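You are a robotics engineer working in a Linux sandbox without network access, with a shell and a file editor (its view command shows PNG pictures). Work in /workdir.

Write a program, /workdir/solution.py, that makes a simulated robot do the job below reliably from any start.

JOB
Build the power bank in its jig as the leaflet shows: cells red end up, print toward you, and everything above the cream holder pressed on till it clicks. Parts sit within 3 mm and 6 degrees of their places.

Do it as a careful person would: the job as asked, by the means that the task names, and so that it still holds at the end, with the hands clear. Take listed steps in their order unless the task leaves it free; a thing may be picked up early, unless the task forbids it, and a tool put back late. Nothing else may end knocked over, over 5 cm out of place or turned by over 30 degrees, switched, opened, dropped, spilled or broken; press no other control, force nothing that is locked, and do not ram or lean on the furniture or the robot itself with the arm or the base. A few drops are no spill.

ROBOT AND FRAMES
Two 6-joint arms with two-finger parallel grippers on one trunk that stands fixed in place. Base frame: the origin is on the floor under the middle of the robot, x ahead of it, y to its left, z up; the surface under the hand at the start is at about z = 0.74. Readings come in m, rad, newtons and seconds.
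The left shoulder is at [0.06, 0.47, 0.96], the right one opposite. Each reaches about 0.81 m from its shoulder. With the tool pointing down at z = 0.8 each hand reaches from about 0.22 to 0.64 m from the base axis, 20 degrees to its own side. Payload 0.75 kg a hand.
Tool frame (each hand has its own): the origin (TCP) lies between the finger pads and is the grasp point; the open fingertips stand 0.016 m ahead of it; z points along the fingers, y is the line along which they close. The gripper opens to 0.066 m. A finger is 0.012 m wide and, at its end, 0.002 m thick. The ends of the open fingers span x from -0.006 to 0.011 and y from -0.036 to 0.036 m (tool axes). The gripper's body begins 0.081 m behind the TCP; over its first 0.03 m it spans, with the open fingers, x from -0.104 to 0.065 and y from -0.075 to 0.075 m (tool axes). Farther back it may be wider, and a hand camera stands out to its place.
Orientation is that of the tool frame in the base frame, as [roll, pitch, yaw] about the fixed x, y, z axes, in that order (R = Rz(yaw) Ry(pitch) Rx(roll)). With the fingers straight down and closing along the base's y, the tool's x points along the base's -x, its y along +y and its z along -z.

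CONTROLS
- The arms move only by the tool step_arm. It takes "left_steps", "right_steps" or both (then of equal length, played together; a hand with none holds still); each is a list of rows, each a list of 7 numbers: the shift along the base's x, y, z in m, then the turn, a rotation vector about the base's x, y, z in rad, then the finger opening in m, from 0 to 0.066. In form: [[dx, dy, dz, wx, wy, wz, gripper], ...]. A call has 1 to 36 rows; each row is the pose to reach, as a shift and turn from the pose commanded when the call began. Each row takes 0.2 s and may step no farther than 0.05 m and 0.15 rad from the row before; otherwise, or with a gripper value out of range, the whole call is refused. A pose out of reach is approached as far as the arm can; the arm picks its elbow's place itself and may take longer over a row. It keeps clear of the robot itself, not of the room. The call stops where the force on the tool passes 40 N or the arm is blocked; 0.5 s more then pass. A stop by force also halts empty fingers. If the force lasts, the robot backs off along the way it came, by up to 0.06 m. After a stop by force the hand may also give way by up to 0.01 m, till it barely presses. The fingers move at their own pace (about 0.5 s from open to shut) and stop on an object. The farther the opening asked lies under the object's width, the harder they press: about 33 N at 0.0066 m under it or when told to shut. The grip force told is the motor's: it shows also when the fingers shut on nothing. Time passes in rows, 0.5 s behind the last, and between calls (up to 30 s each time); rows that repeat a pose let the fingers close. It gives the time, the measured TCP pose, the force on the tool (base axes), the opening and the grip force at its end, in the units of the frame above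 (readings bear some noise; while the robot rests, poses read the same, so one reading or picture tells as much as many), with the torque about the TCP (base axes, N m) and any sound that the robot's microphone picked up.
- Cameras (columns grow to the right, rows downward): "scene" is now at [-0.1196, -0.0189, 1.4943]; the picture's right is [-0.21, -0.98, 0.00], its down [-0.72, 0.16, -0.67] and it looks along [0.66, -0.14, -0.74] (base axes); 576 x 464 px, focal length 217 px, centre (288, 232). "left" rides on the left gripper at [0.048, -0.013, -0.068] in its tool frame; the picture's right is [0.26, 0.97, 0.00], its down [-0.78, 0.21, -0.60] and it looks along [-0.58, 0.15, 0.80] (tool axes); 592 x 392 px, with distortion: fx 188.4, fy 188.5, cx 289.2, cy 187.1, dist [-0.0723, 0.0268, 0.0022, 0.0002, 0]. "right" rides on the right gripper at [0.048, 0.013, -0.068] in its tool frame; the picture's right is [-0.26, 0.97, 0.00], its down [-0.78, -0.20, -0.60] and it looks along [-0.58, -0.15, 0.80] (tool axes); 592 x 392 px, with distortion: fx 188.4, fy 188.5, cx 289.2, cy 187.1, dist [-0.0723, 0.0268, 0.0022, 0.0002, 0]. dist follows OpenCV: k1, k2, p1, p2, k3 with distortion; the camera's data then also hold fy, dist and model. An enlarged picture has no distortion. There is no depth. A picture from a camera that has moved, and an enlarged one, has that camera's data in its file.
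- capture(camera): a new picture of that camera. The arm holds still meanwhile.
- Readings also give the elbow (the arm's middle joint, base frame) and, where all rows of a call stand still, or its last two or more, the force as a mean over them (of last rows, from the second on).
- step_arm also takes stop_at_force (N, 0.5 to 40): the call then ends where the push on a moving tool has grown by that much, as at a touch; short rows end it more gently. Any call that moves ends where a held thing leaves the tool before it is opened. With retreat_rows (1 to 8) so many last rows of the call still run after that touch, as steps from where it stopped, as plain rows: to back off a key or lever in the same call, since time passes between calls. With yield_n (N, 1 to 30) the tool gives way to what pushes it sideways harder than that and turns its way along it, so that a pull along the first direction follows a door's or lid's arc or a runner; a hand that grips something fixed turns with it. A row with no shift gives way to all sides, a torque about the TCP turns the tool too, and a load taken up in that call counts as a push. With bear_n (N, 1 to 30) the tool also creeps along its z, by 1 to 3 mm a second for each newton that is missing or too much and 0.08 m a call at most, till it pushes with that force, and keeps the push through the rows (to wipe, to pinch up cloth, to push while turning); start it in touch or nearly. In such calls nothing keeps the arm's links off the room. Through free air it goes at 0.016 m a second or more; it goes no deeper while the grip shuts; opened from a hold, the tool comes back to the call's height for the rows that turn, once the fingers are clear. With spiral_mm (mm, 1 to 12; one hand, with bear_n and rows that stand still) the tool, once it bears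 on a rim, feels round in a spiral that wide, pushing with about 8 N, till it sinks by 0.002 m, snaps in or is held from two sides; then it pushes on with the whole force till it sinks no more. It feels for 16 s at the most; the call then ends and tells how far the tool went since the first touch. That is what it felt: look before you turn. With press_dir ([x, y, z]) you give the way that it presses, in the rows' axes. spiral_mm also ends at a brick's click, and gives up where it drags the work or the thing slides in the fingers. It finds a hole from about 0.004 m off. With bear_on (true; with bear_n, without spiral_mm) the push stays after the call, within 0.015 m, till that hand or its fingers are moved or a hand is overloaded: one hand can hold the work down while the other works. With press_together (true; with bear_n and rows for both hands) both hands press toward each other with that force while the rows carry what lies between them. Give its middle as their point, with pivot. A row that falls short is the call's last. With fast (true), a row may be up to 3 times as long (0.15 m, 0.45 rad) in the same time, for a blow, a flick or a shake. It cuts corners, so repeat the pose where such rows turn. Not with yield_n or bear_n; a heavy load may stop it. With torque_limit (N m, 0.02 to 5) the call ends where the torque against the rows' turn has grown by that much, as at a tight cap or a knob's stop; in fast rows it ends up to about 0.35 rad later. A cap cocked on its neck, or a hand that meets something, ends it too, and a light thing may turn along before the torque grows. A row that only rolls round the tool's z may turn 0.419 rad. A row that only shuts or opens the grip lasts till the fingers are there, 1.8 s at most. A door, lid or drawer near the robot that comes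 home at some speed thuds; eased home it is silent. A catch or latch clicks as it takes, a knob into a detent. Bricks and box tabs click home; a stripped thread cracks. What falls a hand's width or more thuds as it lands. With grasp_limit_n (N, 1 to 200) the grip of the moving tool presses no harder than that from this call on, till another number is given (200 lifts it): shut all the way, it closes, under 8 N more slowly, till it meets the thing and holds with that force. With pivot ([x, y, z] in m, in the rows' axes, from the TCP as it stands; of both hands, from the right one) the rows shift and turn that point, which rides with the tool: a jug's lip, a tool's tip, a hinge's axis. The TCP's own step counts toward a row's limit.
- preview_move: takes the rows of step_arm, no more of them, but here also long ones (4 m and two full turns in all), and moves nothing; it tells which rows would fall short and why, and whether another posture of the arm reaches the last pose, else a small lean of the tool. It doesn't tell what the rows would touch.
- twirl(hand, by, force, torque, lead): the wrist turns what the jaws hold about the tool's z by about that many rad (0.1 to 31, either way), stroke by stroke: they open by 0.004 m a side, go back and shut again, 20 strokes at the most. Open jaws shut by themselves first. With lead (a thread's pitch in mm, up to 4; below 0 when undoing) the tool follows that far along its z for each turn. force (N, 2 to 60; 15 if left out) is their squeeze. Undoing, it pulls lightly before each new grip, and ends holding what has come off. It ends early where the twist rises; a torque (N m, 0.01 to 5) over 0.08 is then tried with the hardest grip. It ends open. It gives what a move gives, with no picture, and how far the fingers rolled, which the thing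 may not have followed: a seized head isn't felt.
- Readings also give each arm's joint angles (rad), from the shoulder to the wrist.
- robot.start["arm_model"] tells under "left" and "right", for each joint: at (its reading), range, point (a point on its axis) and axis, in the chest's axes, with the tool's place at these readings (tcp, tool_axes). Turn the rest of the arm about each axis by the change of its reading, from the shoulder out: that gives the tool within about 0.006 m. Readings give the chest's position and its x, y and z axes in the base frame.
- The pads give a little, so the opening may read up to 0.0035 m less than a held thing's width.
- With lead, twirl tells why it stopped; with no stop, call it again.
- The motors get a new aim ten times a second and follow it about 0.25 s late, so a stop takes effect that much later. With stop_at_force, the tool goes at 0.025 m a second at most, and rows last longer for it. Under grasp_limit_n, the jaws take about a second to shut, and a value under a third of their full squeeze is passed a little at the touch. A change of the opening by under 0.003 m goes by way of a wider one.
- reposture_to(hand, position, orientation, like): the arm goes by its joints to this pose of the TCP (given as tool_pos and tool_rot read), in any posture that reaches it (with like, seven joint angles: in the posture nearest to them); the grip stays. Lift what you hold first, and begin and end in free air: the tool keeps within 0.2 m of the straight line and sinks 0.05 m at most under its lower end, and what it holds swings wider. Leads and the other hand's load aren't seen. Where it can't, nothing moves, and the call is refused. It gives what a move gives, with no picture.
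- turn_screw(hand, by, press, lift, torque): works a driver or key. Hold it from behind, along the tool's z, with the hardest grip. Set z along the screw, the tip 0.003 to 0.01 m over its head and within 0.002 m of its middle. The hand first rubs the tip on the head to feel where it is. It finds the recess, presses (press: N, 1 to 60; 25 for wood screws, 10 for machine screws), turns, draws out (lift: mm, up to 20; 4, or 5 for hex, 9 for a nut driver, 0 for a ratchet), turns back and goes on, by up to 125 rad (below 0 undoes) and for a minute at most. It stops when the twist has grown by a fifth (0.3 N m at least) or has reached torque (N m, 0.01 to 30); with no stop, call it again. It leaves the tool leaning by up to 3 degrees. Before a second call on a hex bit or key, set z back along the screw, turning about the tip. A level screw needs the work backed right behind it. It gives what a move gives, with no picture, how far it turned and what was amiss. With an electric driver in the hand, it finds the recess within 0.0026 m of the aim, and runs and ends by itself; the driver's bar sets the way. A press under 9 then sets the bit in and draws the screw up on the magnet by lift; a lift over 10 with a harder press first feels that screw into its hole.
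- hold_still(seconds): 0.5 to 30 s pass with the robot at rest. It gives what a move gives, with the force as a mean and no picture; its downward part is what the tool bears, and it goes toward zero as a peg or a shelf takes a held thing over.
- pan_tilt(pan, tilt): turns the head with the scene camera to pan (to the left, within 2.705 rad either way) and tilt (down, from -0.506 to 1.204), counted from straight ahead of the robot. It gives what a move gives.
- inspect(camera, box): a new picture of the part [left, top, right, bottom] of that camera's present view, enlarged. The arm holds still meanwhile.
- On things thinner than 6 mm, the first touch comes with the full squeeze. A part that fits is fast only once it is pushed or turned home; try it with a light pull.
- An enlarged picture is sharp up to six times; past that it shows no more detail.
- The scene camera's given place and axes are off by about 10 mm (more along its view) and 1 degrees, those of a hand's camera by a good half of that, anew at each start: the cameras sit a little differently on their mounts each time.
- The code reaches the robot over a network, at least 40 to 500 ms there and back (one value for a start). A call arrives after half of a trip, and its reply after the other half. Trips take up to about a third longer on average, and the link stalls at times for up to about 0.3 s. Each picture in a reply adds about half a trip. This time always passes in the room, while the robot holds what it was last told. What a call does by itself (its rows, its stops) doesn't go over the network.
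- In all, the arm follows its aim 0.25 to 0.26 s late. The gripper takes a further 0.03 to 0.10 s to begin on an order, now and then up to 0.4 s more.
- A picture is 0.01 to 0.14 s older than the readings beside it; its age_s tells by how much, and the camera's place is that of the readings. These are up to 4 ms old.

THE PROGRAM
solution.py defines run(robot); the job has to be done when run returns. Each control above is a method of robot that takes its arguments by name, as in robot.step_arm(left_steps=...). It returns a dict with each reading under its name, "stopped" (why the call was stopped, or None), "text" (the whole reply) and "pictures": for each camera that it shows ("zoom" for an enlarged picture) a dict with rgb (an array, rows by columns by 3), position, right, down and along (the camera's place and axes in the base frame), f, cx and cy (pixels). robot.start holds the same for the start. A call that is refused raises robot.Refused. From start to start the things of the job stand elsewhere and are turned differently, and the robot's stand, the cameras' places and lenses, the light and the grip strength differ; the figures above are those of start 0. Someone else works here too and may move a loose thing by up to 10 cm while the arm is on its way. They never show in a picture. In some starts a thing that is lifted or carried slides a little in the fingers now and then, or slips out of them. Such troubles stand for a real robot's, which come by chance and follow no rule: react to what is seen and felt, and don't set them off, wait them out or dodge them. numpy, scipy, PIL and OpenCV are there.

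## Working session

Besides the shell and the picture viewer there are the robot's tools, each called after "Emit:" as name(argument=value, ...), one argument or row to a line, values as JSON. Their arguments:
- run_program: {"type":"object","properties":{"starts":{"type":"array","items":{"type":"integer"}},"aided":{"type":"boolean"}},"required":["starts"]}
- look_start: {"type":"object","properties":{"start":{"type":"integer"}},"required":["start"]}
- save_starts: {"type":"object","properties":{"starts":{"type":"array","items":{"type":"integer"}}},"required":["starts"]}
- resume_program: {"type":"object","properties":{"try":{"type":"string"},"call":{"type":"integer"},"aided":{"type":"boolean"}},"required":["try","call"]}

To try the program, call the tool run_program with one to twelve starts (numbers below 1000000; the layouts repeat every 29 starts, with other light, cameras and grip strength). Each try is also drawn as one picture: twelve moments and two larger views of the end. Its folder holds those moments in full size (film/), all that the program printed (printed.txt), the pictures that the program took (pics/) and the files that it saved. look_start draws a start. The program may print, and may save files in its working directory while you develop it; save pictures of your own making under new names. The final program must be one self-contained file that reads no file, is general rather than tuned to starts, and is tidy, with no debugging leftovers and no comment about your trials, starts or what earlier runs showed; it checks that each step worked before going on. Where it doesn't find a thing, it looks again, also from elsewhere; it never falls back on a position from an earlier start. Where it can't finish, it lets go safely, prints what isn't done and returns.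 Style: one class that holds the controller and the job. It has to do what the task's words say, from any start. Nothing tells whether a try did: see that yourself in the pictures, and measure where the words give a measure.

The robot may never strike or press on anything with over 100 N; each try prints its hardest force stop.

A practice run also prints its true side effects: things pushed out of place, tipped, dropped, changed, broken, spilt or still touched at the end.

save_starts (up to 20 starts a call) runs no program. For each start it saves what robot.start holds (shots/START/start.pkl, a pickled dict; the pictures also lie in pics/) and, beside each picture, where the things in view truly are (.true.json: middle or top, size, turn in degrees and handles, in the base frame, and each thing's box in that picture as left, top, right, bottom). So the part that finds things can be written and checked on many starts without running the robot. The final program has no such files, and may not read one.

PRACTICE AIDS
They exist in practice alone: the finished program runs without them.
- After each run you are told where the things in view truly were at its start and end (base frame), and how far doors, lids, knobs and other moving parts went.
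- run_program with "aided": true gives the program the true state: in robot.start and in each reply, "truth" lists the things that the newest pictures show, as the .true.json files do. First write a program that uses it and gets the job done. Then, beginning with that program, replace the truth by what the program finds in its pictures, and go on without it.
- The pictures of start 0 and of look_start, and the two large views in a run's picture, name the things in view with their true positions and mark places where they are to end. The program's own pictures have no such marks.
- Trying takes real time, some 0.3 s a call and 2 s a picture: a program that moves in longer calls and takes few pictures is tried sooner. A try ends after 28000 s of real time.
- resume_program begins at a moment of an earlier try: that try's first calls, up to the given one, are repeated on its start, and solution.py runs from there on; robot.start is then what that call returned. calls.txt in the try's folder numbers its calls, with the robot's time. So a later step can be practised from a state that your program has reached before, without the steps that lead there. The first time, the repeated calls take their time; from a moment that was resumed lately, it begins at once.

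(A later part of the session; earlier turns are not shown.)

```bash
cd /workdir/src; cat a_pose.py b_shapes.py c_vision.py
```

```text
"""Builds the power bank in its jig."""
from types import SimpleNamespace as Record

import cv2
import numpy as np
from scipy.optimize import least_squares
from scipy.spatial import ConvexHull
from scipy.spatial.transform import Rotation

MM = 1e-3
DEG = np.pi / 180
EYE = np.eye(4)
X, Y, Z = np.eye(3)


# ---------------------------------------------------------------- poses
# Poses are 4 x 4 matrices; most helpers also take stacks of them.

def unit(v):
    v = np.asarray(v, float)
    return v / np.maximum(np.linalg.norm(v, axis=-1, keepdims=True), 1e-12)


def turn(rotvec):
    rotvec = np.asarray(rotvec, float)
    return Rotation.from_rotvec(rotvec.reshape(-1, 3)).as_matrix().reshape(rotvec.shape + (3,))


def pose(rot=np.eye(3), at=(0, 0, 0)):
    rot, at = np.asarray(rot), np.asarray(at, float)
    m = np.zeros(np.broadcast_shapes(rot.shape[:-2], at.shape[:-1]) + (4, 4))
    m[..., :3, :3], m[..., :3, 3], m[..., 3, 3] = rot, at, 1
    return m


def inverse(m):
    back = np.swapaxes(m[..., :3, :3], -1, -2)
    return pose(back, -(back @ m[..., :3, 3:])[..., 0])


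def carry(m, points):
    """Points given in the frame of pose m, in the frame that m is given in."""
    at = m[..., None, :3, 3] if np.ndim(points) > 1 else m[..., :3, 3]
    return np.asarray(points) @ np.swapaxes(m[..., :3, :3], -1, -2) + at


def shifted(m, by):
    return pose(m[..., :3, :3], m[..., :3, 3] + by)


def nudged(m, step):
    """Pose m after a shift step[:3] and a turn step[3:] about its own origin."""
    return pose(turn(step[..., 3:]) @ m[..., :3, :3], m[..., :3, 3] + step[..., :3])


def offset(a, b):
    """The step with which nudged() takes pose a to pose b."""
    rot = b[..., :3, :3] @ np.swapaxes(a[..., :3, :3], -1, -2)
    rotvec = Rotation.from_matrix(rot.reshape(-1, 3, 3)).as_rotvec().reshape(rot.shape[:-1])
    return np.concatenate([b[..., :3, 3] - a[..., :3, 3], rotvec], axis=-1)


def box_corners(middle, half):
    return np.asarray(middle) + np.asarray(half) * (2 * np.mgrid[:2, :2, :2].reshape(3, -1).T - 1)


def spread(shift, angle):
    """The covariance of a pose from the standard deviations of its place and its turn."""
    return np.diag(np.square(np.r_[np.broadcast_to(shift, 3), np.broadcast_to(angle, 3)]))


def about(cover, m, centre):
    """A covariance of shifts and turns about a centre, as one about the origin of pose m."""
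    lever = np.eye(6)
    lever[:3, 3:] = np.cross(np.eye(3), m[:3, 3] - centre).T
    return lever @ cover @ lever.T


def turned(cover, rot):
    """A covariance given in the axes rot, in the axes that rot is given in."""
    both = np.kron(np.eye(2), rot)
    return both @ cover @ both.T
# ---------------------------------------------------------------- shapes
# A shape is put together from pieces, given in millimetres. Its edge samples hold a point, a
# tangent, the normals of the two faces that meet there and the radius by which the edge is rounded.
# Its solids are convex hulls, each of one colour but for some patches.

FACES = 12
# A paint's tint (log red / green, log blue / green) at its palest and its fullest, the tint's scatter,
# the least and the greatest log brightness, and how often it turns up unexpectedly.
PAINT = dict(mat=(-0.17, 0.09, -0.38, 0.24, 0.03, 4.15, 4.9, 0.03), table=(0.07, -0.19, 0.10, -0.27, 0.025, 4.45, 5.15, 0.03),
             grey=(0, -0.01, -0.05, 0.02, 0.025, 3.7, 4.7, 0.03), black=(0.02, -0.06, -0.04, 0.02, 0.025, 2.9, 4.5, 1),
             slate=(-0.10, 0.05, -0.26, 0.17, 0.03, 3.0, 4.4, 1), silver=(0.02, -0.06, -0.05, 0.03, 0.04, 4.0, 5.6, 0.3),
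             white=(0.02, -0.06, -0.05, 0.03, 0.025, 4.7, 5.7, 1), cream=(0.02, -0.11, 0.04, -0.17, 0.02, 4.85, 5.5, 1),
             teal=(-0.22, -0.08, -0.78, -0.09, 0.045, 3.7, 5.0, 1), red=(0.3, -0.07, 1.1, -0.16, 0.055, 3.7, 5.0, 1),
             green=(-0.11, -0.1, -0.85, -0.47, 0.045, 3.5, 5.1, 1), orange=(0.35, -0.35, 0.75, -1.1, 0.07, 3.6, 5.1, 1),
             gold=(0.1, -0.4, 0.2, -0.9, 0.06, 4.0, 5.5, 0.3), azure=(-0.45, 0.3, -0.8, 0.5, 0.05, 4.4, 5.2, 0.3))
COLOURS = tuple(PAINT)
PAINTS, RARITY = np.float32(list(PAINT.values()))[:, :-1], np.float32(list(PAINT.values()))[:, -1]
WONT = np.float32([2, 1.2] + [5] * (len(COLOURS) - 2))
MAT_COLOUR = np.float32([66, 90, 105])
MAY_LOOK = dict(silver=("white", "black", "grey", "cream"), white=("cream", "silver"), cream=("white",), black=("grey",), grey=("black", "silver"), slate=("black",))
BRIGHT = [name not in ("mat", "table", "grey", "black", "slate", "silver") for name in COLOURS]
KINSHIP = np.float32([[a == b or b in MAY_LOOK.get(a, ()) for a in COLOURS] for b in COLOURS])


def count(length, step):
    return max(2, int(round(length / step)))


def samples(points, tangent, n1, n2, radius=0.0, side=0.0):
    rows = np.zeros((len(points), 14))
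    rows[:, 0:3], rows[:, 3:6], rows[:, 6:9], rows[:, 9:12] = np.asarray(points) * MM, tangent, n1, n2
    rows[:, 12], rows[:, 13] = radius * MM, side
    return rows


def line(a, b, n1, n2, radius=0.0, side=0.0):
    a, b = np.array(a, float), np.array(b, float)
    length = np.linalg.norm(b - a)
    n = count(length, max(1.5, 0.35 * length ** 0.6))
    along = (np.arange(n)[:, None] + 0.5) / n
    return samples(a + along * (b - a), unit(b - a), n1, n2, radius, side)


def ring(x, y, z, radius, axial, radial, rounding=0.0):
    n = count(2 * np.pi * radius, 1.2 + 0.15 * radius)
    angle = 2 * np.pi * (np.arange(n) + 0.5) / n
    out = np.c_[np.cos(angle), np.sin(angle), np.zeros(n)]
    return samples([x, y, z] + radius * out, np.cross(Z, out), axial * Z, radial * out if radial else axial * Z, rounding)


def solid(corners, colour, rounding=0.0):
    corners = np.array(corners, float) * MM
    planes = np.unique(ConvexHull(corners).equations.round(7), axis=0)
    planes = np.vstack([planes] + [planes[:1]] * (FACES - len(planes)))
    return Record(corners=corners, planes=planes, colour=colour, inset=(0.1 + 0.35 * rounding) * MM)


def around(middle, width):
    return middle - width / 2, middle + width / 2


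def both_sides(near, far):
    return (near, far), (-far, -near)


def spans_of(*spans):
    """Spans as pairs of ends; a single number is a width about 0."""
    return np.array([around(0, s) if np.isscalar(s) else s for s in spans], float)


def patch(x, y, z, colour, round_one=False):
    """A stretch of the surface that has another colour, or none because it is a hole."""
    return [Record(spans=spans_of(x, y, z) * MM, colour=colour, order=2 if round_one else np.inf)]


def box(x, y, z, colour, rounding=0.0):
    spans, edges = spans_of(x, y, z), []
    for axis in range(3):
        i, j = (axis + 1) % 3, (axis + 2) % 3
        for si in (-1, 1):
            for sj in (-1, 1):
                ends = np.zeros((2, 3))
                ends[:, axis] = spans[axis] + [rounding, -rounding]
                ends[:, i] = spans[i, max(si, 0)] - si * rounding
                ends[:, j] = spans[j, max(sj, 0)] - sj * rounding
                edges.append(line(*ends, si * np.eye(3)[i], sj * np.eye(3)[j], rounding))
    corners = [(a, b, c) for a in spans[0] for b in spans[1] for c in spans[2]]
    return edges + [solid(corners, colour, rounding)]


def rod(x, y, z, diameter, colour, rounding=0.0, ends=(-1, 1)):
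    """An upright cylinder; ends tells which of its rims make an edge."""
    r = diameter / 2
    low, high = z[0] + rounding, z[1] - rounding
    parts = [line((x, y, low), (x, y, high), 0, 0, r, side) for side in (-1, 1)]
    parts += [ring(x, y, high if end > 0 else low, r - rounding, end, 1, rounding) for end in ends]
    angle = np.arange(10) * np.pi / 5
    return parts + [solid([(x + r * np.cos(a), y + r * np.sin(a), h) for a in angle for h in z], colour, rounding)]


def bore(x, y, z, diameter, facing=1):
    return [ring(x, y, z, diameter / 2, facing, -1)] + patch(around(x, diameter), around(y, diameter), around(z, 0.6), None, True)


def disc(z, diameter, colour):
    """A round patch of colour on a top face."""
    return [ring(0, 0, z, diameter / 2, 1, 0)] + patch(diameter, diameter, around(z, 0.6), colour, True)


def window(x, y, z, width, depth, facing=1, colour=None):
    """A square opening, or a patch of colour, in a level face."""
    w, d = width / 2, depth / 2
    return ([line((x - w, y + s * d, z), (x + w, y + s * d, z), facing * Z, -s * Y) for s in (-1, 1)]
            + [line((x + s * w, y - d, z), (x + s * w, y + d, z), facing * Z, -s * X) for s in (-1, 1)]
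            + patch(around(x, width), around(y, depth), around(z, 0.8), colour))


def shape(*pieces):
    items = [item for piece in pieces for item in piece]
    solids, patches = ([item for item in items if hasattr(item, key)] for key in ("planes", "spans"))
    edges = [item for item in items if isinstance(item, np.ndarray)]
    planes = np.array([s.planes for s in solids])
    inner = planes.copy()
    inner[..., 3] += np.array([[s.inset] for s in solids])
    corners = np.array([np.resize(s.corners, (2 * FACES, 3)) for s in solids])
    low, high = corners.min((0, 1)), corners.max((0, 1))
    return Record(edges=np.vstack([np.zeros((0, 14))] + edges), solids=solids, patches=patches, planes=planes, inner=inner,
                  corners=corners, middle=(low + high) / 2, size=high - low)


def surface(body, n):
    """About n points spread over a shape's surface, with their normals and colours and the area that each stands for."""
    hulls = [ConvexHull(s.corners) for s in body.solids]
    triangles = np.vstack([hull.points[hull.simplices] for hull in hulls])
    normals = np.vstack([hull.equations[:, :3] for hull in hulls])
    colours = np.array([s.colour for s, hull in zip(body.solids, hulls) for _ in hull.simplices], object)
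    areas = np.cumsum(np.linalg.norm(np.cross(*np.moveaxis(triangles[:, 1:] - triangles[:, :1], 1, 0)), axis=1) / 2)
    which = np.searchsorted(areas, (np.arange(n) + 0.5) / n * areas[-1])
    shares = np.outer(np.arange(n), [0.7548776662, 0.5698402910]) % 1
    shares = np.where(shares.sum(1, keepdims=True) > 1, 1 - shares, shares)
    points = (np.c_[1 - shares.sum(1), shares][:, None] @ triangles[which])[:, 0]
    normals, colours = normals[which], colours[which]
    for each in body.patches:
        where = np.abs(points - each.spans.mean(1)) / np.ptp(each.spans, axis=1) * 2
        colours[(np.linalg.norm(where[:, :2], each.order, axis=1) < 1) & (where[:, 2] < 1)] = each.colour
    keep = (distances(points + 0.2 * MM * normals, placed((body, EYE))) > 0) & colours.astype(bool)
    return Record(points=points[keep], normals=normals[keep], colours=np.array([COLOURS.index(c) for c in colours[keep]]), area=areas[-1] / n)


def joined(*bodies):
    """One shape out of some (shape, pose) pairs."""
    edges, solids = [], []
    for body, m in bodies:
        rows = body.edges.copy()
        rows[:, :12] = (rows[:, :12].reshape(-1, 3) @ m[:3, :3].T).reshape(-1, 12)
        rows[:, :3] += m[:3, 3]
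        edges.append(rows)
        solids += [Record(corners=carry(m, s.corners), planes=planes, colour=s.colour, inset=s.inset)
                   for s, planes in zip(body.solids, placed((body, m)).planes)]
    return shape(edges, solids)


def placed(*bodies):
    """The solids of some (shape, pose) pairs, with the boxes that bound them."""
    planes, corners = [np.zeros((0, FACES, 4))], [np.zeros((0, 2 * FACES, 3))]
    for body, m in bodies:
        normals = body.planes[..., :3] @ m[:3, :3].T
        planes.append(np.dstack([normals, body.planes[..., 3] - normals @ m[:3, 3]]))
        corners.append(carry(m, body.corners))
    corners = np.vstack(corners)
    return Record(planes=np.vstack(planes), low=corners.min(1), high=corners.max(1))


def distances(points, solids, cap=25 * MM):
    """How far each point is at least from the solids (negative inside), up to cap."""
    flat = points.reshape(-1, 3).astype(np.float32)
    out = np.full(len(flat), cap, np.float32)
    order = np.flatnonzero(flat[:, 2] < solids.high[:, 2].max(initial=-1) + cap)
    order = order[np.argsort(flat[order, 0])]
    x, y, z = columns = np.ascontiguousarray(flat[order].T)
    for planes, low, high in zip(solids.planes.astype(np.float32), solids.low - cap, solids.high + cap):
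        span = slice(*np.searchsorted(x, np.float32([low[0], high[0]])))
        near = span.start + np.flatnonzero((y[span] > low[1]) & (y[span] < high[1]) & (z[span] > low[2]) & (z[span] < high[2]))
        if len(near):
            depth = (planes[:, :3] @ columns[:, near] + planes[:, 3:]).max(0)
            out[order[near]] = np.minimum(out[order[near]], depth)
    return out.reshape(points.shape[:-1])


def hidden(points, eye, planes):
    """Which points have one of these convex solids between them and the eye."""
    if not len(planes) or not len(points):
        return np.zeros(len(points), bool)
    flat = planes.reshape(-1, 4).astype(np.float32)
    near = (flat[:, :3] @ points.T.astype(np.float32) + flat[:, 3:]).reshape(len(planes), FACES, -1)
    far = (flat[:, :3] @ eye.astype(np.float32) + flat[:, 3]).reshape(len(planes), FACES, 1)
    with np.errstate(divide="ignore", invalid="ignore"):
        cut = near / (near - far)
    enter = np.where(near > 0, np.where(far > 0, 2, cut), 0).max(1)
    leave = np.where((near <= 0) & (far > 0), cut, 1).min(1)
    return (enter < leave).any(0)
# ---------------------------------------------------------------- pictures

def picture(data):
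    """A reply's picture without distortion, with its camera's pose as told and its edge strengths."""
    rgb = np.ascontiguousarray(data["rgb"], np.uint8)
    f, cx, cy = data["f"], data["cx"], data["cy"]
    if "dist" in data:
        lens = np.array([[f, 0, cx], [0, data.get("fy", f), cy], [0, 0, 1]])
        rgb = cv2.undistort(rgb, lens, np.array(data["dist"]), None, np.array([[f, 0, cx], [0, f, cy], [0, 0, 1]]))
    axes = Rotation.from_matrix(np.column_stack([data["right"], data["down"], data["along"]])).as_matrix()
    smooth = cv2.GaussianBlur(rgb.astype(np.float32), (0, 0), 0.8)
    gx, gy = cv2.Scharr(smooth, -1, 1, 0) / 32, cv2.Scharr(smooth, -1, 0, 1) / 32
    level = cv2.GaussianBlur(smooth.mean(2), (0, 0), 5)
    tensor = np.dstack([(gx * gx).mean(2), (gx * gy).mean(2), (gy * gy).mean(2), level])
    grain = float(np.sqrt(np.median(tensor[::3, ::3, 0] + tensor[::3, ::3, 2])))
    return Record(rgb=rgb, smooth=smooth, tensor=tensor, grain=grain, f=f, centre=np.array([cx, cy]),
                  size=np.array(rgb.shape[1::-1]), pose=pose(axes, data["position"]), cover=np.zeros((6, 6)),
                  blockers=np.zeros((0, FACES, 4)), maps={}, gain=np.ones(3, np.float32), expected=np.zeros(rgb.shape[:2], np.uint16))


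def project(pic, points):
    local = (np.asarray(points) - pic.pose[:3, 3]) @ pic.pose[:3, :3]
    depth = np.maximum(local[..., 2], 1e-3)
    return pic.centre + pic.f * local[..., :2] / depth[..., None], depth


def in_view(pic, pixels, border=2):
    return ((pixels > border) & (pixels < pic.size - 1 - border)).all(-1)


def ray_to_level(pic, pixels, z):
    ways = np.insert((np.asarray(pixels) - pic.centre) / pic.f, 2, 1, axis=-1) @ pic.pose[:3, :3].T
    return pic.pose[:3, 3] + ways * ((z - pic.pose[2, 3]) / np.minimum(ways[..., 2], -1e-3))[..., None]


def lookup(image, pixels):
    pixels = pixels.astype(np.float32)
    grid = pixels.reshape(len(pixels), -1, 2)
    values = cv2.remap(image, grid[..., 0], grid[..., 1], cv2.INTER_LINEAR, borderMode=cv2.BORDER_REPLICATE)
    return values.reshape(pixels.shape[:-1] + image.shape[2:])


def edge_points(body, eye):
    """Where a shape's edge samples appear from an eye in its own frame, and which of them face it."""
    e = body.edges
    core, tangent, n1, n2, radius, side = e[:, :3], e[:, 3:6], e[:, 6:9], e[:, 9:12], e[:, 12:13], e[:, 13]
    sight = unit(eye - core)
    a, b = (n1 * sight).sum(1), (n2 * sight).sum(1)
    across = np.cross(tangent, sight)
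    sine = np.linalg.norm(across, axis=1)
    across = unit(across)
    across *= np.where(side != 0, side, np.sign((across * (n1 + n2)).sum(1)))[:, None]
    rim = (side != 0) | (a * b < 0)
    out = np.where(rim[:, None], across, unit(n1 + n2))
    shown = ((side != 0) | (np.maximum(a, b) > 0.08)) & (sine > 0.2)
    return core + radius * out, out, shown, rim


def outline(body, m, pic):
    """The edge samples of a shape at pose m that the picture shows."""
    eye = carry(inverse(m), pic.pose[:3, 3])
    local, out, shown, rim = edge_points(body, eye)
    points = carry(m, local)
    pixels, depth = project(pic, points)
    index = np.flatnonzero(shown & in_view(pic, pixels) & (depth > 0.015))
    index = index[~hidden(local[index] + 0.1 * MM * out[index], eye, body.inner)]
    index = index[~hidden(points[index], pic.pose[:3, 3], pic.blockers)]
    along = unit(project(pic, carry(m, local[index] + MM * body.edges[index, 3:6]))[0] - pixels[index])
    return Record(index=index, local=local[index], points=points[index], pixels=pixels[index], depth=depth[index],
                  normals=np.c_[-along[:, 1], along[:, 0]], rim=rim[index])


def edge_strength(pic, tensor, nx, ny):
    """The gradient along a direction, and how surely (0 to 1) that is an edge."""
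    xx, xy, yy, level = np.moveaxis(tensor, -1, 0)
    along = np.maximum(nx * nx * xx + 2 * nx * ny * xy + ny * ny * yy, 0)
    clean = np.sqrt(np.maximum(along - 2.5 * np.maximum(xx + yy - along, 0), 0))
    excess = np.maximum(clean - 1.2 * pic.grain, 0)
    return np.sqrt(along), excess / (excess + 0.8 + 0.02 * level)


def edge_candidates(pic, seen, reach):
    """For each sample, the offsets along its normal at which the picture has an edge, and their weights."""
    steps = np.arange(-reach - 1, reach + 2)
    normal = seen.normals[:, None]
    spots = seen.pixels[:, None] + steps[:, None] * normal
    aside = 1.3 * normal[..., ::-1] * [1, -1]
    tensor = sum(lookup(pic.tensor, spots + s * aside) for s in (-1, 0, 1)) / 3
    slope, sure = edge_strength(pic, tensor, normal[..., 0], normal[..., 1])
    before, middle, after = slope[:, :-2], slope[:, 1:-1], slope[:, 2:]
    peak = (middle >= before) & (middle > after) & in_view(pic, spots[:, 1:-1])
    fine = np.clip(0.5 * (after - before) / np.maximum(2 * middle - before - after, 1e-6), -0.5, 0.5)
    return steps[1:-1] + fine, np.where(peak, sure[:, 1:-1], 0)


def nearest_edges(offsets, weights, expected, width):
    score = weights ** 2 / (1 + ((offsets - expected[:, None]) / width) ** 2)
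    rows, best = np.arange(len(score)), score.argmax(1)
    return offsets[rows, best], weights[rows, best]


def illusion(body, m, pic):
    """The covariance by which a shape may seem to be off: the camera's pose and the shape's size are not exact."""
    sight = np.r_[(carry(m, body.middle) - pic.pose[:3, 3]) * 0.12 * MM / np.median(body.size), 0, 0, 0]
    return about(pic.cover, m, np.zeros(3)) + np.outer(sight, sight)


def fit(body, start, pic, cover, slack=3 * MM, anchor=None):
    """Refines a shape's pose until its edges lie on those of the picture.

    cover is the covariance of the anchor pose (the start, if none is given); slack is how far off
    the start may be. The result holds the pose as it seems, and what follows for the true pose."""
    anchor = start if anchor is None else anchor
    m, prior = start, np.linalg.inv(cover + illusion(body, anchor, pic))
    for reach in (slack, slack / 2, min(slack / 4, 0.6 * MM)):
        seen = outline(body, m, pic)
        if len(seen.index) < 6:
            return Record(pose=anchor, seems=anchor, match=0.0, cover=cover, seen=0)
        pixels = max(reach * pic.f / np.median(seen.depth), 1.6)
        candidates = edge_candidates(pic, seen, int(min(1.5 * pixels + 2, 45)))
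        for narrow in (1.0, 0.7, 0.5, 0.4):
            points = carry(m, seen.local)
            now, depth = project(pic, points)
            moved = ((now - seen.pixels) * seen.normals).sum(1)
            width = max(narrow * pixels, 0.8)
            found, sure = nearest_edges(*candidates, moved, width)
            miss = found - moved
            slant = ((now - pic.centre) / pic.f * seen.normals).sum(1)
            pull = np.c_[seen.normals, -slant] @ pic.pose[:3, :3].T * (pic.f / depth)[:, None]
            rows = np.c_[pull, np.cross(points - m[:3, 3], pull)]
            noise = 0.5 ** 2 + (0.12 * MM * pic.f / depth) ** 2
            weight = sure * np.where(seen.rim, 1, 0.5) / (1 + (miss / width) ** 2) ** 2 / noise / max(1, len(miss) / 60)
            information = prior + rows.T @ (rows * weight[:, None])
            m = nudged(m, np.linalg.solve(information, prior @ offset(m, anchor) + rows.T @ (weight * miss)))
    share = cover @ prior
    return Record(pose=nudged(anchor, share @ offset(anchor, m)), seems=m, seen=len(miss),
                  match=float(np.mean(np.minimum(2 * sure, 1) * np.exp(-0.125 * miss ** 2 / noise))),
                  cover=cover - share @ cover + share @ np.linalg.inv(information) @ share.T)


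def edge_maps(pic, shrink):
    """Edge sureness in eight directions, at 1 / shrink of the picture's size."""
    if not pic.maps:
        angles = np.arange(8, dtype=np.float32) * np.float32(np.pi / 8)
        pic.maps[1] = [edge_strength(pic, pic.tensor, np.cos(a), np.sin(a))[1] for a in angles]
    if shrink not in pic.maps:
        kernel = np.ones((shrink | 1, shrink | 1), np.uint8)
        maps = np.array([cv2.blur(cv2.dilate(m, kernel), kernel.shape)[::shrink, ::shrink] for m in pic.maps[1]])
        pic.maps[shrink] = np.pad(maps, ((0, 0), (1, 1), (1, 1)), constant_values=0.2)
    return pic.maps[shrink]


def search(body, start, pic, cover, tries=1500):
    """Poses, best first, whose edges match the picture; cover is the covariance of the start's error."""
    seen = outline(body, start, pic)
    if len(seen.index) < 6:
        return [start]
    every = slice(None, None, max(1, len(seen.index) // 110))
    points, normals = seen.points[every], seen.normals[every]
    way = np.round(np.arctan2(normals[:, 1], normals[:, 0]) * 8 / np.pi).astype(int) % 8
    values, vectors = np.linalg.eigh(cover)
    root = vectors * np.sqrt(np.maximum(values, 0))
    random = np.random.default_rng(0)
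    arms = ((points - start[:3, 3]) @ pic.pose[:3, :3]).astype(np.float32)
    origin = (start[:3, 3] - pic.pose[:3, 3]) @ pic.pose[:3, :3]

    def pixels_after(draws):
        steps = (draws @ root.T).reshape(-1, 2, 3) @ pic.pose[:3, :3]
        local = turn(steps[:, 1]).astype(np.float32) @ arms.T + (origin + steps[:, 0]).astype(np.float32)[..., None]
        return local[:, :2] / np.maximum(local[:, 2:], 1e-3) * np.float32(pic.f) + pic.centre.astype(np.float32)[:, None]

    blur = np.sqrt(np.median(np.square(pixels_after(np.eye(6)) - seen.pixels[every].T).sum((0, 1))))
    best, scale = np.zeros((1, 6)), 1.2
    for _ in range(4):
        shrink = int(min((2, 3, 5, 8), key=lambda s: abs(s - blur * scale / 4)))
        draws = np.vstack([best, best[random.integers(len(best), size=tries)] + scale * random.normal(size=(tries, 6))])
        maps = edge_maps(pic, shrink)
        col, row = np.moveaxis((pixels_after(draws) / shrink + 1.5).astype(np.int32), 1, 0)
        score = maps[way, np.clip(row, 0, maps.shape[1] - 1), np.clip(col, 0, maps.shape[2] - 1)].mean(1)
        best = draws[np.argsort(0.003 * np.square(draws).sum(1) - score)[:25]]
        if blur * scale < 4:
            break
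        scale, tries = 0.4 * scale, max(tries // 2, 400)
    spots, kept = pixels_after(best), []
    for i in range(len(best)):
        if all(np.abs(spots[i] - spots[k]).mean() > 2.5 for k in kept):
            kept.append(i)
    return [nudged(start, root @ best[i]) for i in kept[:3]]


def locate(body, start, pic, cover, tries=1500):
    """Searches about the start for the shape in the picture and fits it there."""
    slack = 5 * min(np.linalg.norm(carry(start, body.middle) - pic.pose[:3, 3]), 0.3) / pic.f
    guesses = search(body, start, pic, cover + illusion(body, start, pic), tries)
    return max((fit(body, m, pic, cover, slack, start) for m in guesses), key=lambda found: found.match)
```

```bash
cd /workdir/src; cat c_zcolour.py d_arm.py
```

```text
# ---------------------------------------------------------------- colours

def likeness(rgb):
    """How likely each paint is to look like these white-balanced colours."""
    logs = np.log(rgb + 8)[..., None, :]
    tint, light = logs[..., ::2] - logs[..., 1:2], logs.mean(-1)
    pale, full, width, dark, bright = PAINTS[:, :2], PAINTS[:, 2:4], *PAINTS[:, 4:].T
    length = np.linalg.norm(full - pale, axis=1)
    along = np.clip(((tint - pale) * (full - pale)).sum(-1) / length ** 2, 0, 1)
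    off = np.square(tint - pale - along[..., None] * (full - pale)).sum(-1) / width ** 2 + np.square((light - np.clip(light, dark, bright)) / 0.1)
    return (1 + off / 8) ** -5 / (2.5 * width * (length + 2.5 * width) * (bright - dark + 0.25))


def expect(pic, body, m, anything=False):
    """Marks the colours that a known shape gives to the picture."""
    extra = {each.colour for each in body.patches} - {None}
    for piece, corners in zip(body.solids, carry(m, body.corners)):
        depth = (corners - pic.pose[:3, 3]) @ pic.pose[:3, 2] - 0.01
        front, behind = corners[depth > 0], corners[depth <= 0]
        if len(front):
            share = depth[depth > 0, None] / (depth[depth > 0, None] - depth[depth <= 0])
            cuts = front[:, None] + share[..., None] * (behind - front[:, None])
            pixels = project(pic, np.vstack([front, cuts.reshape(-1, 3)]))[0]
            names = COLOURS if anything else {piece.colour} | extra
            names = set(names).union(*[MAY_LOOK.get(name, ()) for name in names])
            hull = cv2.convexHull(pixels.astype(np.int32))
            mask = cv2.polylines(cv2.fillConvexPoly(np.zeros_like(pic.expected), hull, 1), [hull], True, 1, 5)
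            pic.expected |= mask * np.uint16(sum(1 << COLOURS.index(name) for name in names))


def evidence(pic, pixels, like=None):
    """For each paint, from 1 where a pixel shows it unexpectedly to below 0 where it shows the bare mat or table."""
    like = likeness(lookup(pic.smooth, pixels) * pic.gain) if like is None else like
    col, row = np.moveaxis(np.clip(pixels.round().astype(int), 0, pic.size - 1), -1, 0)
    known = (pic.expected[row, col][..., None] >> np.arange(len(COLOURS), dtype=np.uint16)) & 1
    share = like * np.where(known, WONT, RARITY)
    share /= share.sum(-1, keepdims=True) + 0.15
    return (np.minimum((share * (1 - known)) @ KINSHIP, 1) - 0.6 * share[..., :2].sum(-1, keepdims=True)) * in_view(pic, pixels, 0)[..., None]


def showing(part, m, pic, blocked=True):
    """The pixels and colours of the part's surface in a picture, and the share of its usual size that each stands for."""
    skin, eye = part.skin, carry(inverse(m), pic.pose[:3, 3])
    facing = (unit(eye - skin.points) * skin.normals).sum(1)
    index = np.flatnonzero(facing > 0.1)
    index = index[~hidden(skin.points[index] + 0.2 * MM * skin.normals[index], eye, part.shape.inner)]
    if blocked:
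        index = index[~hidden(carry(m, skin.points[index]), pic.pose[:3, 3], pic.blockers)]
    return project(pic, carry(m, skin.points[index]))[0], skin.colours[index], facing[index] * 4 / len(skin.points)


def agreement(part, m, pic):
    """How well the picture's colours bear out the part at this pose (about 1 at best), and how much of it is in view."""
    pixels, colours, shares = showing(part, m, pic)
    if not len(shares):
        return 0.0, 0.0
    return float(evidence(pic, pixels)[np.arange(len(shares)), colours] @ shares), float(in_view(pic, pixels) @ shares)


def halo(part, m, pic):
    """The share of the picture just outside the part's outline that shows some bright thing not accounted for."""
    pixels, depth = project(pic, carry(m, part.points))
    hull = cv2.convexHull(pixels.astype(np.float32))[:, 0]
    ends = np.vstack([hull, hull[:1]])
    lengths = np.r_[0, np.cumsum(np.linalg.norm(np.diff(ends, axis=0), axis=1))]
    rim = np.transpose([np.interp(np.arange(60) / 60 * lengths[-1], lengths, column) for column in ends.T])
    outward = unit((np.roll(rim, -1, 0) - np.roll(rim, 1, 0))[:, ::-1] * [1, -1])
    return float(np.maximum(evidence(pic, rim + outward * (2 + 1.5 * MM * pic.f / depth.mean()))[:, BRIGHT].max(1), 0).mean())


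def ground(points):
    """The height of the mat or the table under each point."""
    mat = MAT.corners[0, :, :2]
    return TABLE * ((points[..., :2] < mat.min(0)) | (points[..., :2] > mat.max(0))).any(-1)


def laid(part, attitudes, pic, pixels):
    """The part lying in these attitudes with its middle at these pixels."""
    points = carry(attitudes, part.points) - carry(attitudes, part.middle)[:, None]
    middles = ray_to_level(pic, pixels, TABLE / 2 - points[..., 2].min(1))
    for _ in range(2):
        middles = ray_to_level(pic, pixels, (ground(middles[:, None] + points) - points[..., 2]).max(1))
    return shifted(attitudes, middles - carry(attitudes, part.middle))


def apart(part, a, b):
    """The least angle between two poses of a part, given that it looks alike after its turns."""
    return np.arccos(np.clip((((a @ part.turns)[..., :3, :3] * b[..., None, :3, :3]).sum((-1, -2)).max(-1) - 1) / 2, -1, 1))


def blob(grid, colour, size, tried):
    """The strongest patch of a colour and size in a picture's grid, away from the places already tried."""
    pic = grid.pic
    sharp = pic.f / np.median(project(pic, grid.spots[::20, ::20])[1])
    shown = np.maximum(evidence(pic, grid.pixels, grid.like)[..., COLOURS.index(colour)], 0) * grid.near
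    blur = cv2.GaussianBlur(shown, (0, 0), 0.1 * size * sharp, borderType=cv2.BORDER_CONSTANT)
    for spot in tried:
        blur[np.linalg.norm(grid.spots - spot, axis=2) < 0.5 * size + 0.01] = 0
    at = np.unravel_index(blur.argmax(), blur.shape)
    return blur[at], pic, grid.pixels[at], grid.spots[at]


def guesses(part, pic, pixel, most):
    """Poses of the part, all unlike, that fit the colours about a pixel best."""
    poses = laid(part, part.attitudes, pic, pixel)
    step = part.size.max() / 24 * pic.f / project(pic, poses[0, :3, 3])[1]
    fine = np.moveaxis(np.mgrid[-62:62, -62:62][::-1], 0, -1) / 2 + 0.25
    maps = evidence(pic, pixel + step * fine).reshape(62, 2, 62, 2, -1).mean((1, 3))
    shifts = np.mgrid[-10:11, -10:11].reshape(2, -1).T
    scores, best = np.zeros(len(poses)), np.zeros((len(poses), 2))
    for i, m in enumerate(poses):
        pixels, colours, shares = showing(part, m, pic, False)
        col, row = np.clip(((pixels - pixel) / step + 31).astype(int), 10, 51).T
        table = shares @ maps.take(((row * 62 + col) * len(COLOURS) + colours)[:, None] + shifts @ [1, 62] * len(COLOURS))
        scores[i], best[i] = table.max(), shifts[table.argmax()]
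    poses, kept = laid(part, part.attitudes, pic, pixel + step * best), []
    for i in np.argsort(-scores):
        if len(kept) < most and scores[i] > max(0.5 * scores.max(), 0.1) and (apart(part, poses[i], poses[kept]) > 20 * DEG).all():
            kept.append(i)
    return poses[kept]


def judge(part, m, pics, cover):
    """Fits a rough pose to some pictures in turn, and scores it by their edges and colours."""
    scores, weights = [0], [0.02]
    cover = about(cover, m, carry(m, part.middle))
    for pic in pics:
        found = locate(part.shape, m, pic, cover, 500)
        colour, seen = agreement(part, found.seems, pic)
        if seen > 0.15 and found.seen:
            weights.append(min(seen, 0.6) * (1 if pic.name == "scene" else 2))
            scores.append(found.match + colour / max(seen, 0.6) ** 0.5 - halo(part, found.seems, pic))
            if found.match > 0.4:
                m, cover = found.pose, found.cover + spread(0.3 * MM, 0.01)
    score = np.average(scores, weights=weights) - 0.3 * (part.name == "board" and m[2, 2] < 0)
    return Record(part=part, pose=m, cover=cover, score=score, seen=sum(weights), mishaps=0, seated=False, faced=False)


def identify(part, pics, pixel):
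    """The part's best pose at a pixel of the first picture."""
    cover = spread([0.04 * part.size.max() + MM] * 2 + [3 * MM], [0.08, 0.08, 0.1])
    options = [judge(part, m, pics, cover) for m in guesses(part, pics[0], pixel, 6 if pics[0].name == "scene" else 12)]
    best = max(options, key=lambda option: option.score, default=Record(part=part, score=-np.inf))
    if options and len(part.turns) == 1:
        options.append(judge(part, best.pose @ HALF_TURN, pics, spread(MM, 0.03)))
    return max(options, key=lambda option: option.score, default=best)


def face_colours(pic, m, points, normal):
    """The colours at points of a face of something at pose m, if the picture shows them well."""
    points, eye = carry(m, points), pic.pose[:3, 3]
    pixels = project(pic, points)[0]
    seen = in_view(pic, pixels) & (unit(eye - points) @ m[:3, :3] @ normal > 0.3) & ~hidden(points, eye, pic.blockers)
    return lookup(pic.smooth, pixels[seen]) + 8 if seen.mean() > 0.6 else None


def faces_right(part, m, pic):
    """Whether the shell's print, the display's stripe or the button's socket is where pose m has it; None if the picture doesn't tell."""
    if part is DISPLAY:
        both = [face_colours(pic, each, STRIPE, Z) for each in (m, m @ HALF_TURN)]
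        blues = [np.median(np.log(colours[:, 2] / colours[:, 0])) for colours in both if colours is not None]
        print("   blues", np.round(blues, 2))  #D
        return blues[0] > blues[1] if len(blues) == 2 and np.ptp(blues) > 0.25 else None
    for each in (m, m @ part.twin):
        colours = face_colours(pic, each, *((PRINT, -Y) if part is SHELL else (BUTTON_END, Z)))
        if colours is not None:
            light = np.log(colours.mean(1))
            contrast = np.percentile(np.abs(light[3:] - light[:-3]), 85)
            print("   contrast %.3f" % contrast, pic.n)  #D
            return (contrast > 0.1) == ((each is m) == (part is SHELL))
    return None
# ---------------------------------------------------------------- arms and hands
# Joint angles are kept as the right arm counts them; the left arm's readings are mirrored.

AXES = (Z, Y, Y, Z, Y, Z)
LINKS = np.array([(0, 0, 0), (0.05955, 0, 0.3), (0, 0, 0.3), (0, 0, 0), (0, 0, 0), (0, 0, 0.1997)])
LOWEST = np.array([-3.054, -1.815, 0.197, -3.054, -1.833, -3.054])
HIGHEST = np.array([3.054, 1.222, 3.107, 3.054, 2.199, 3.054])
READ = [0, 1, 3, 4, 5, 6]
STIFFNESS = np.array([43, 265, 227, 10, 37, 10.4])
# How far a joint's aim must lead it, in rad: for the weight that it bears (per N m), and for friction.
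SAG = np.array([0, 3.15, 2.3, 17, 12, 30]) * 1e-3
DRAG = np.array([3.5, 4, 8, 3.5, 2, 4]) * 1e-3
LOADED_DRAG = np.array([0, 1.25, 0, 0, 0, 0]) * 1e-3
WIDEST = 0.066
MOUNT = pose(Rotation.from_matrix([[-0.2557, -0.776, -0.5766], [0.9668, -0.2052, -0.1526], [0, -0.5964, 0.8027]]).as_matrix(), (0.0475, 0.0127, -0.068))
PAD = np.array([2.2, 0, 16]) * MM
TIP_EDGES = np.array([(-2.8, 0, 16), (7.1, 0, 16), (2.2, -2, 16), (2.2, 2, 16)]) * MM
# Sections of a finger (y counts outward from the gap) and of the hand behind it: z, x and y spans.
FINGER = (((16, (-2.8, 7.1), (0, 2)), (-40, (-22.6, 17.8), (5.7, 26.6))),
          ((-40, (-24, 24), (5.7, 29)), (-81, (-32, 33), (5.7, 40))))
PALM = (((-81, (-22, 33), (-75, 75)), (-110, (-22, 33), (-75, 75))),
        ((-85, (-104, -22), (-25, 25)), (-135, (-104, -22), (-25, 25))),
        ((-62, (40, 65), (-26, 26)), (-90, (33, 65), (-26, 26))),
        ((-110, (-38, 38), (-40, 40)), (-230, (-35, 35), (-35, 35))))


def chain(joints):
    """The tool's pose, and each joint's axis and a point on it, in the shoulder's frame."""
    rot, at = np.broadcast_to(np.eye(3), joints.shape[:-1] + (3, 3)), np.zeros(joints.shape[:-1] + (3,))
    axes, points = [], []
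    for angle, axis, link in zip(np.moveaxis(joints, -1, 0), AXES, LINKS):
        axes.append(rot @ axis)
        points.append(at)
        rot = rot @ turn(np.multiply.outer(angle, axis))
        at = at + rot @ link
    return pose(rot, at), np.stack(axes, -2), np.stack(points, -2)


def jacobian(joints, point=(0, 0, 0)):
    """How a point of the tool shifts and turns with each joint."""
    tool, axes, points = chain(joints)
    return np.vstack([np.cross(axes, carry(tool, point) - points).T, axes.T])


def weight_torques(joints):
    tool, axes, points = chain(joints)
    loads = ((2, 0.8, 0.7 * points[2]), (3, 0.75, 0.45 * points[2] + 0.55 * points[3]), (6, 0.7, carry(tool, [-0.012, 0, -0.11])))
    return sum(9.81 * mass * (np.cross(centre - points, -Z) * axes).sum(1) * (np.arange(6) < bearers) for bearers, mass, centre in loads)


def joint_solutions(tool):
    """Both wrist postures that give a tool pose in the shoulder's frame; NaN where it is too far."""
    wrist = tool[..., :3, 3] - LINKS[5, 2] * tool[..., :3, 2]
    upper, fore, kink = np.linalg.norm(LINKS[1]), LINKS[2, 2], np.arctan2(LINKS[1, 0], LINKS[1, 2])
    cosine = (np.square(wrist).sum(-1) - upper ** 2 - fore ** 2) / (2 * upper * fore)
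    bend = np.arccos(np.clip(cosine, -1, 1))
    swing = np.arctan2(wrist[..., 1], wrist[..., 0])
    lean = np.arctan2(np.hypot(wrist[..., 0], wrist[..., 1]), wrist[..., 2]) - np.arctan2(fore * np.sin(bend), upper + fore * np.cos(bend))
    rest = turn(np.multiply.outer(-lean - bend, Y)) @ turn(np.multiply.outer(-swing, Z)) @ tool[..., :3, :3]
    both = [np.stack([swing, lean - kink, bend + kink, np.arctan2(s * rest[..., 1, 2], s * rest[..., 0, 2]),
                      s * np.arccos(np.clip(rest[..., 2, 2], -1, 1)), np.arctan2(s * rest[..., 2, 1], -s * rest[..., 2, 0])], -1) for s in (1, -1)]
    return np.where((cosine < 1)[..., None, None], np.stack(both, -2), np.nan)


def leeway(joints):
    """How far a posture is from the joints' limits and from a straight elbow or wrist; 0.3 is well enough."""
    limits = np.minimum(joints - LOWEST, HIGHEST - joints).min(-1)
    return np.nan_to_num(np.minimum(np.minimum(4 * limits, joints[..., 2] - LOWEST[2]), 2 * np.abs(joints[..., 4]) - 0.1), nan=-1)


def joints_for(tool, counted, shift, angle):
    """The joint angles that agree best with a read tool pose and with the coarser joint readings."""
    weight = np.linalg.inv(spread(shift, angle))
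    rows = jacobian(counted)
    return counted + np.linalg.solve(rows.T @ weight @ rows + np.eye(6) / 0.0007 ** 2, rows.T @ weight @ offset(chain(counted)[0], tool))


def section_solid(sections, side=1, gap=0.0):
    return solid([(x, side * (y + gap), z) for z, xs, ys in sections for x in xs for y in ys], None, 0.5)


def fingers_shape(width):
    """The fingers at an opening, with the edges that the hand's own camera sees."""
    gap, pieces = width / MM / 2, []
    for side in (-1, 1):
        pieces += [section_solid(sections, side, gap) for sections in FINGER]
        back, front, outer = (np.array(ends) * [1, side, 1] + side * gap * Y for ends in (
            [(-2.8, -0.1, 16), (-19.1, 4.45, -30)], [(7.15, 0, 16), (15.75, 4.95, -30)], [(7, 1.95, 16), (16.15, 22.2, -30)]))
        inside, top = unit([0, -side, -0.1]), unit([1, 0, 0.3])
        pieces += [line(*back, inside, unit([-1, 0, 0.25])), line(*front, inside, top),
                   line(*outer, top, unit([0, side, 0.35])), line(back[0], front[0], inside, Z)]
    return shape(pieces)


def skin(sections, first, last):
    """Points on a solid's front and sides, from first to last mm apart, each with the margin it needs."""
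    near, far = (np.array([z, *xs, *ys], float) for z, xs, ys in sections)
    rows, along = [], 0.0
    while along < 1.001:
        z, x0, x1, y0, y1 = near + along * (far - near)
        step = first + along * (last - first)
        xs, ys = np.linspace(x0, x1, count(x1 - x0 + step, step)), np.linspace(y0, y1, count(y1 - y0 + step, step))
        rows += [(x, y, z, 0.3 * (step - 2.5)) for x in xs for y in ys if along == 0 or x in (x0, x1) or y in (y0, y1)]
        along += step / (near[0] - far[0])
    return np.array(rows) * MM


def fingertip_poses(points, way, tilt, roll):
    """Tool poses that lean by tilt toward a bearing, with the shut fingers' lowest edge at the points; and that edge."""
    rot = turn(np.outer(way, Z)) @ turn(np.outer(np.pi - tilt, Y)) @ turn(np.outer(roll, Z))
    tips = TIP_EDGES[(rot[:, 2] @ TIP_EDGES.T).argmin(1)]
    return pose(rot, points - (rot @ tips[..., None])[..., 0]), tips


PALM_SHAPE = shape([section_solid(sections) for sections in PALM])
WRIST_SHAPE = shape(box(130, 130, (-280, -140), None)[-1:])
FOREARM_SHAPE = shape(box(80, 80, (-40, 330), None)[-1:])
FINGER_SKIN = np.vstack([skin(FINGER[0], 2.5, 10), skin(FINGER[1], 16, 20)])
PALM_SKIN = np.vstack([skin(sections, step, step) for sections, step in zip(PALM, (20, 20, 14, 30))])
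SKIN = np.vstack([FINGER_SKIN, FINGER_SKIN * [1, -1, 1, 1], PALM_SKIN])
SWAY = np.repeat([0.5, -0.5, 0], [len(FINGER_SKIN), len(FINGER_SKIN), len(PALM_SKIN)])


def hand_gaps(tools, widths, solids):
    """How far hands at these poses and openings stay from the solids."""
    local = SKIN[:, :3] + np.multiply.outer(np.multiply.outer(widths, SWAY), Y)
    return (distances(carry(tools, local), solids) - SKIN[:, 3]).min(-1)
```

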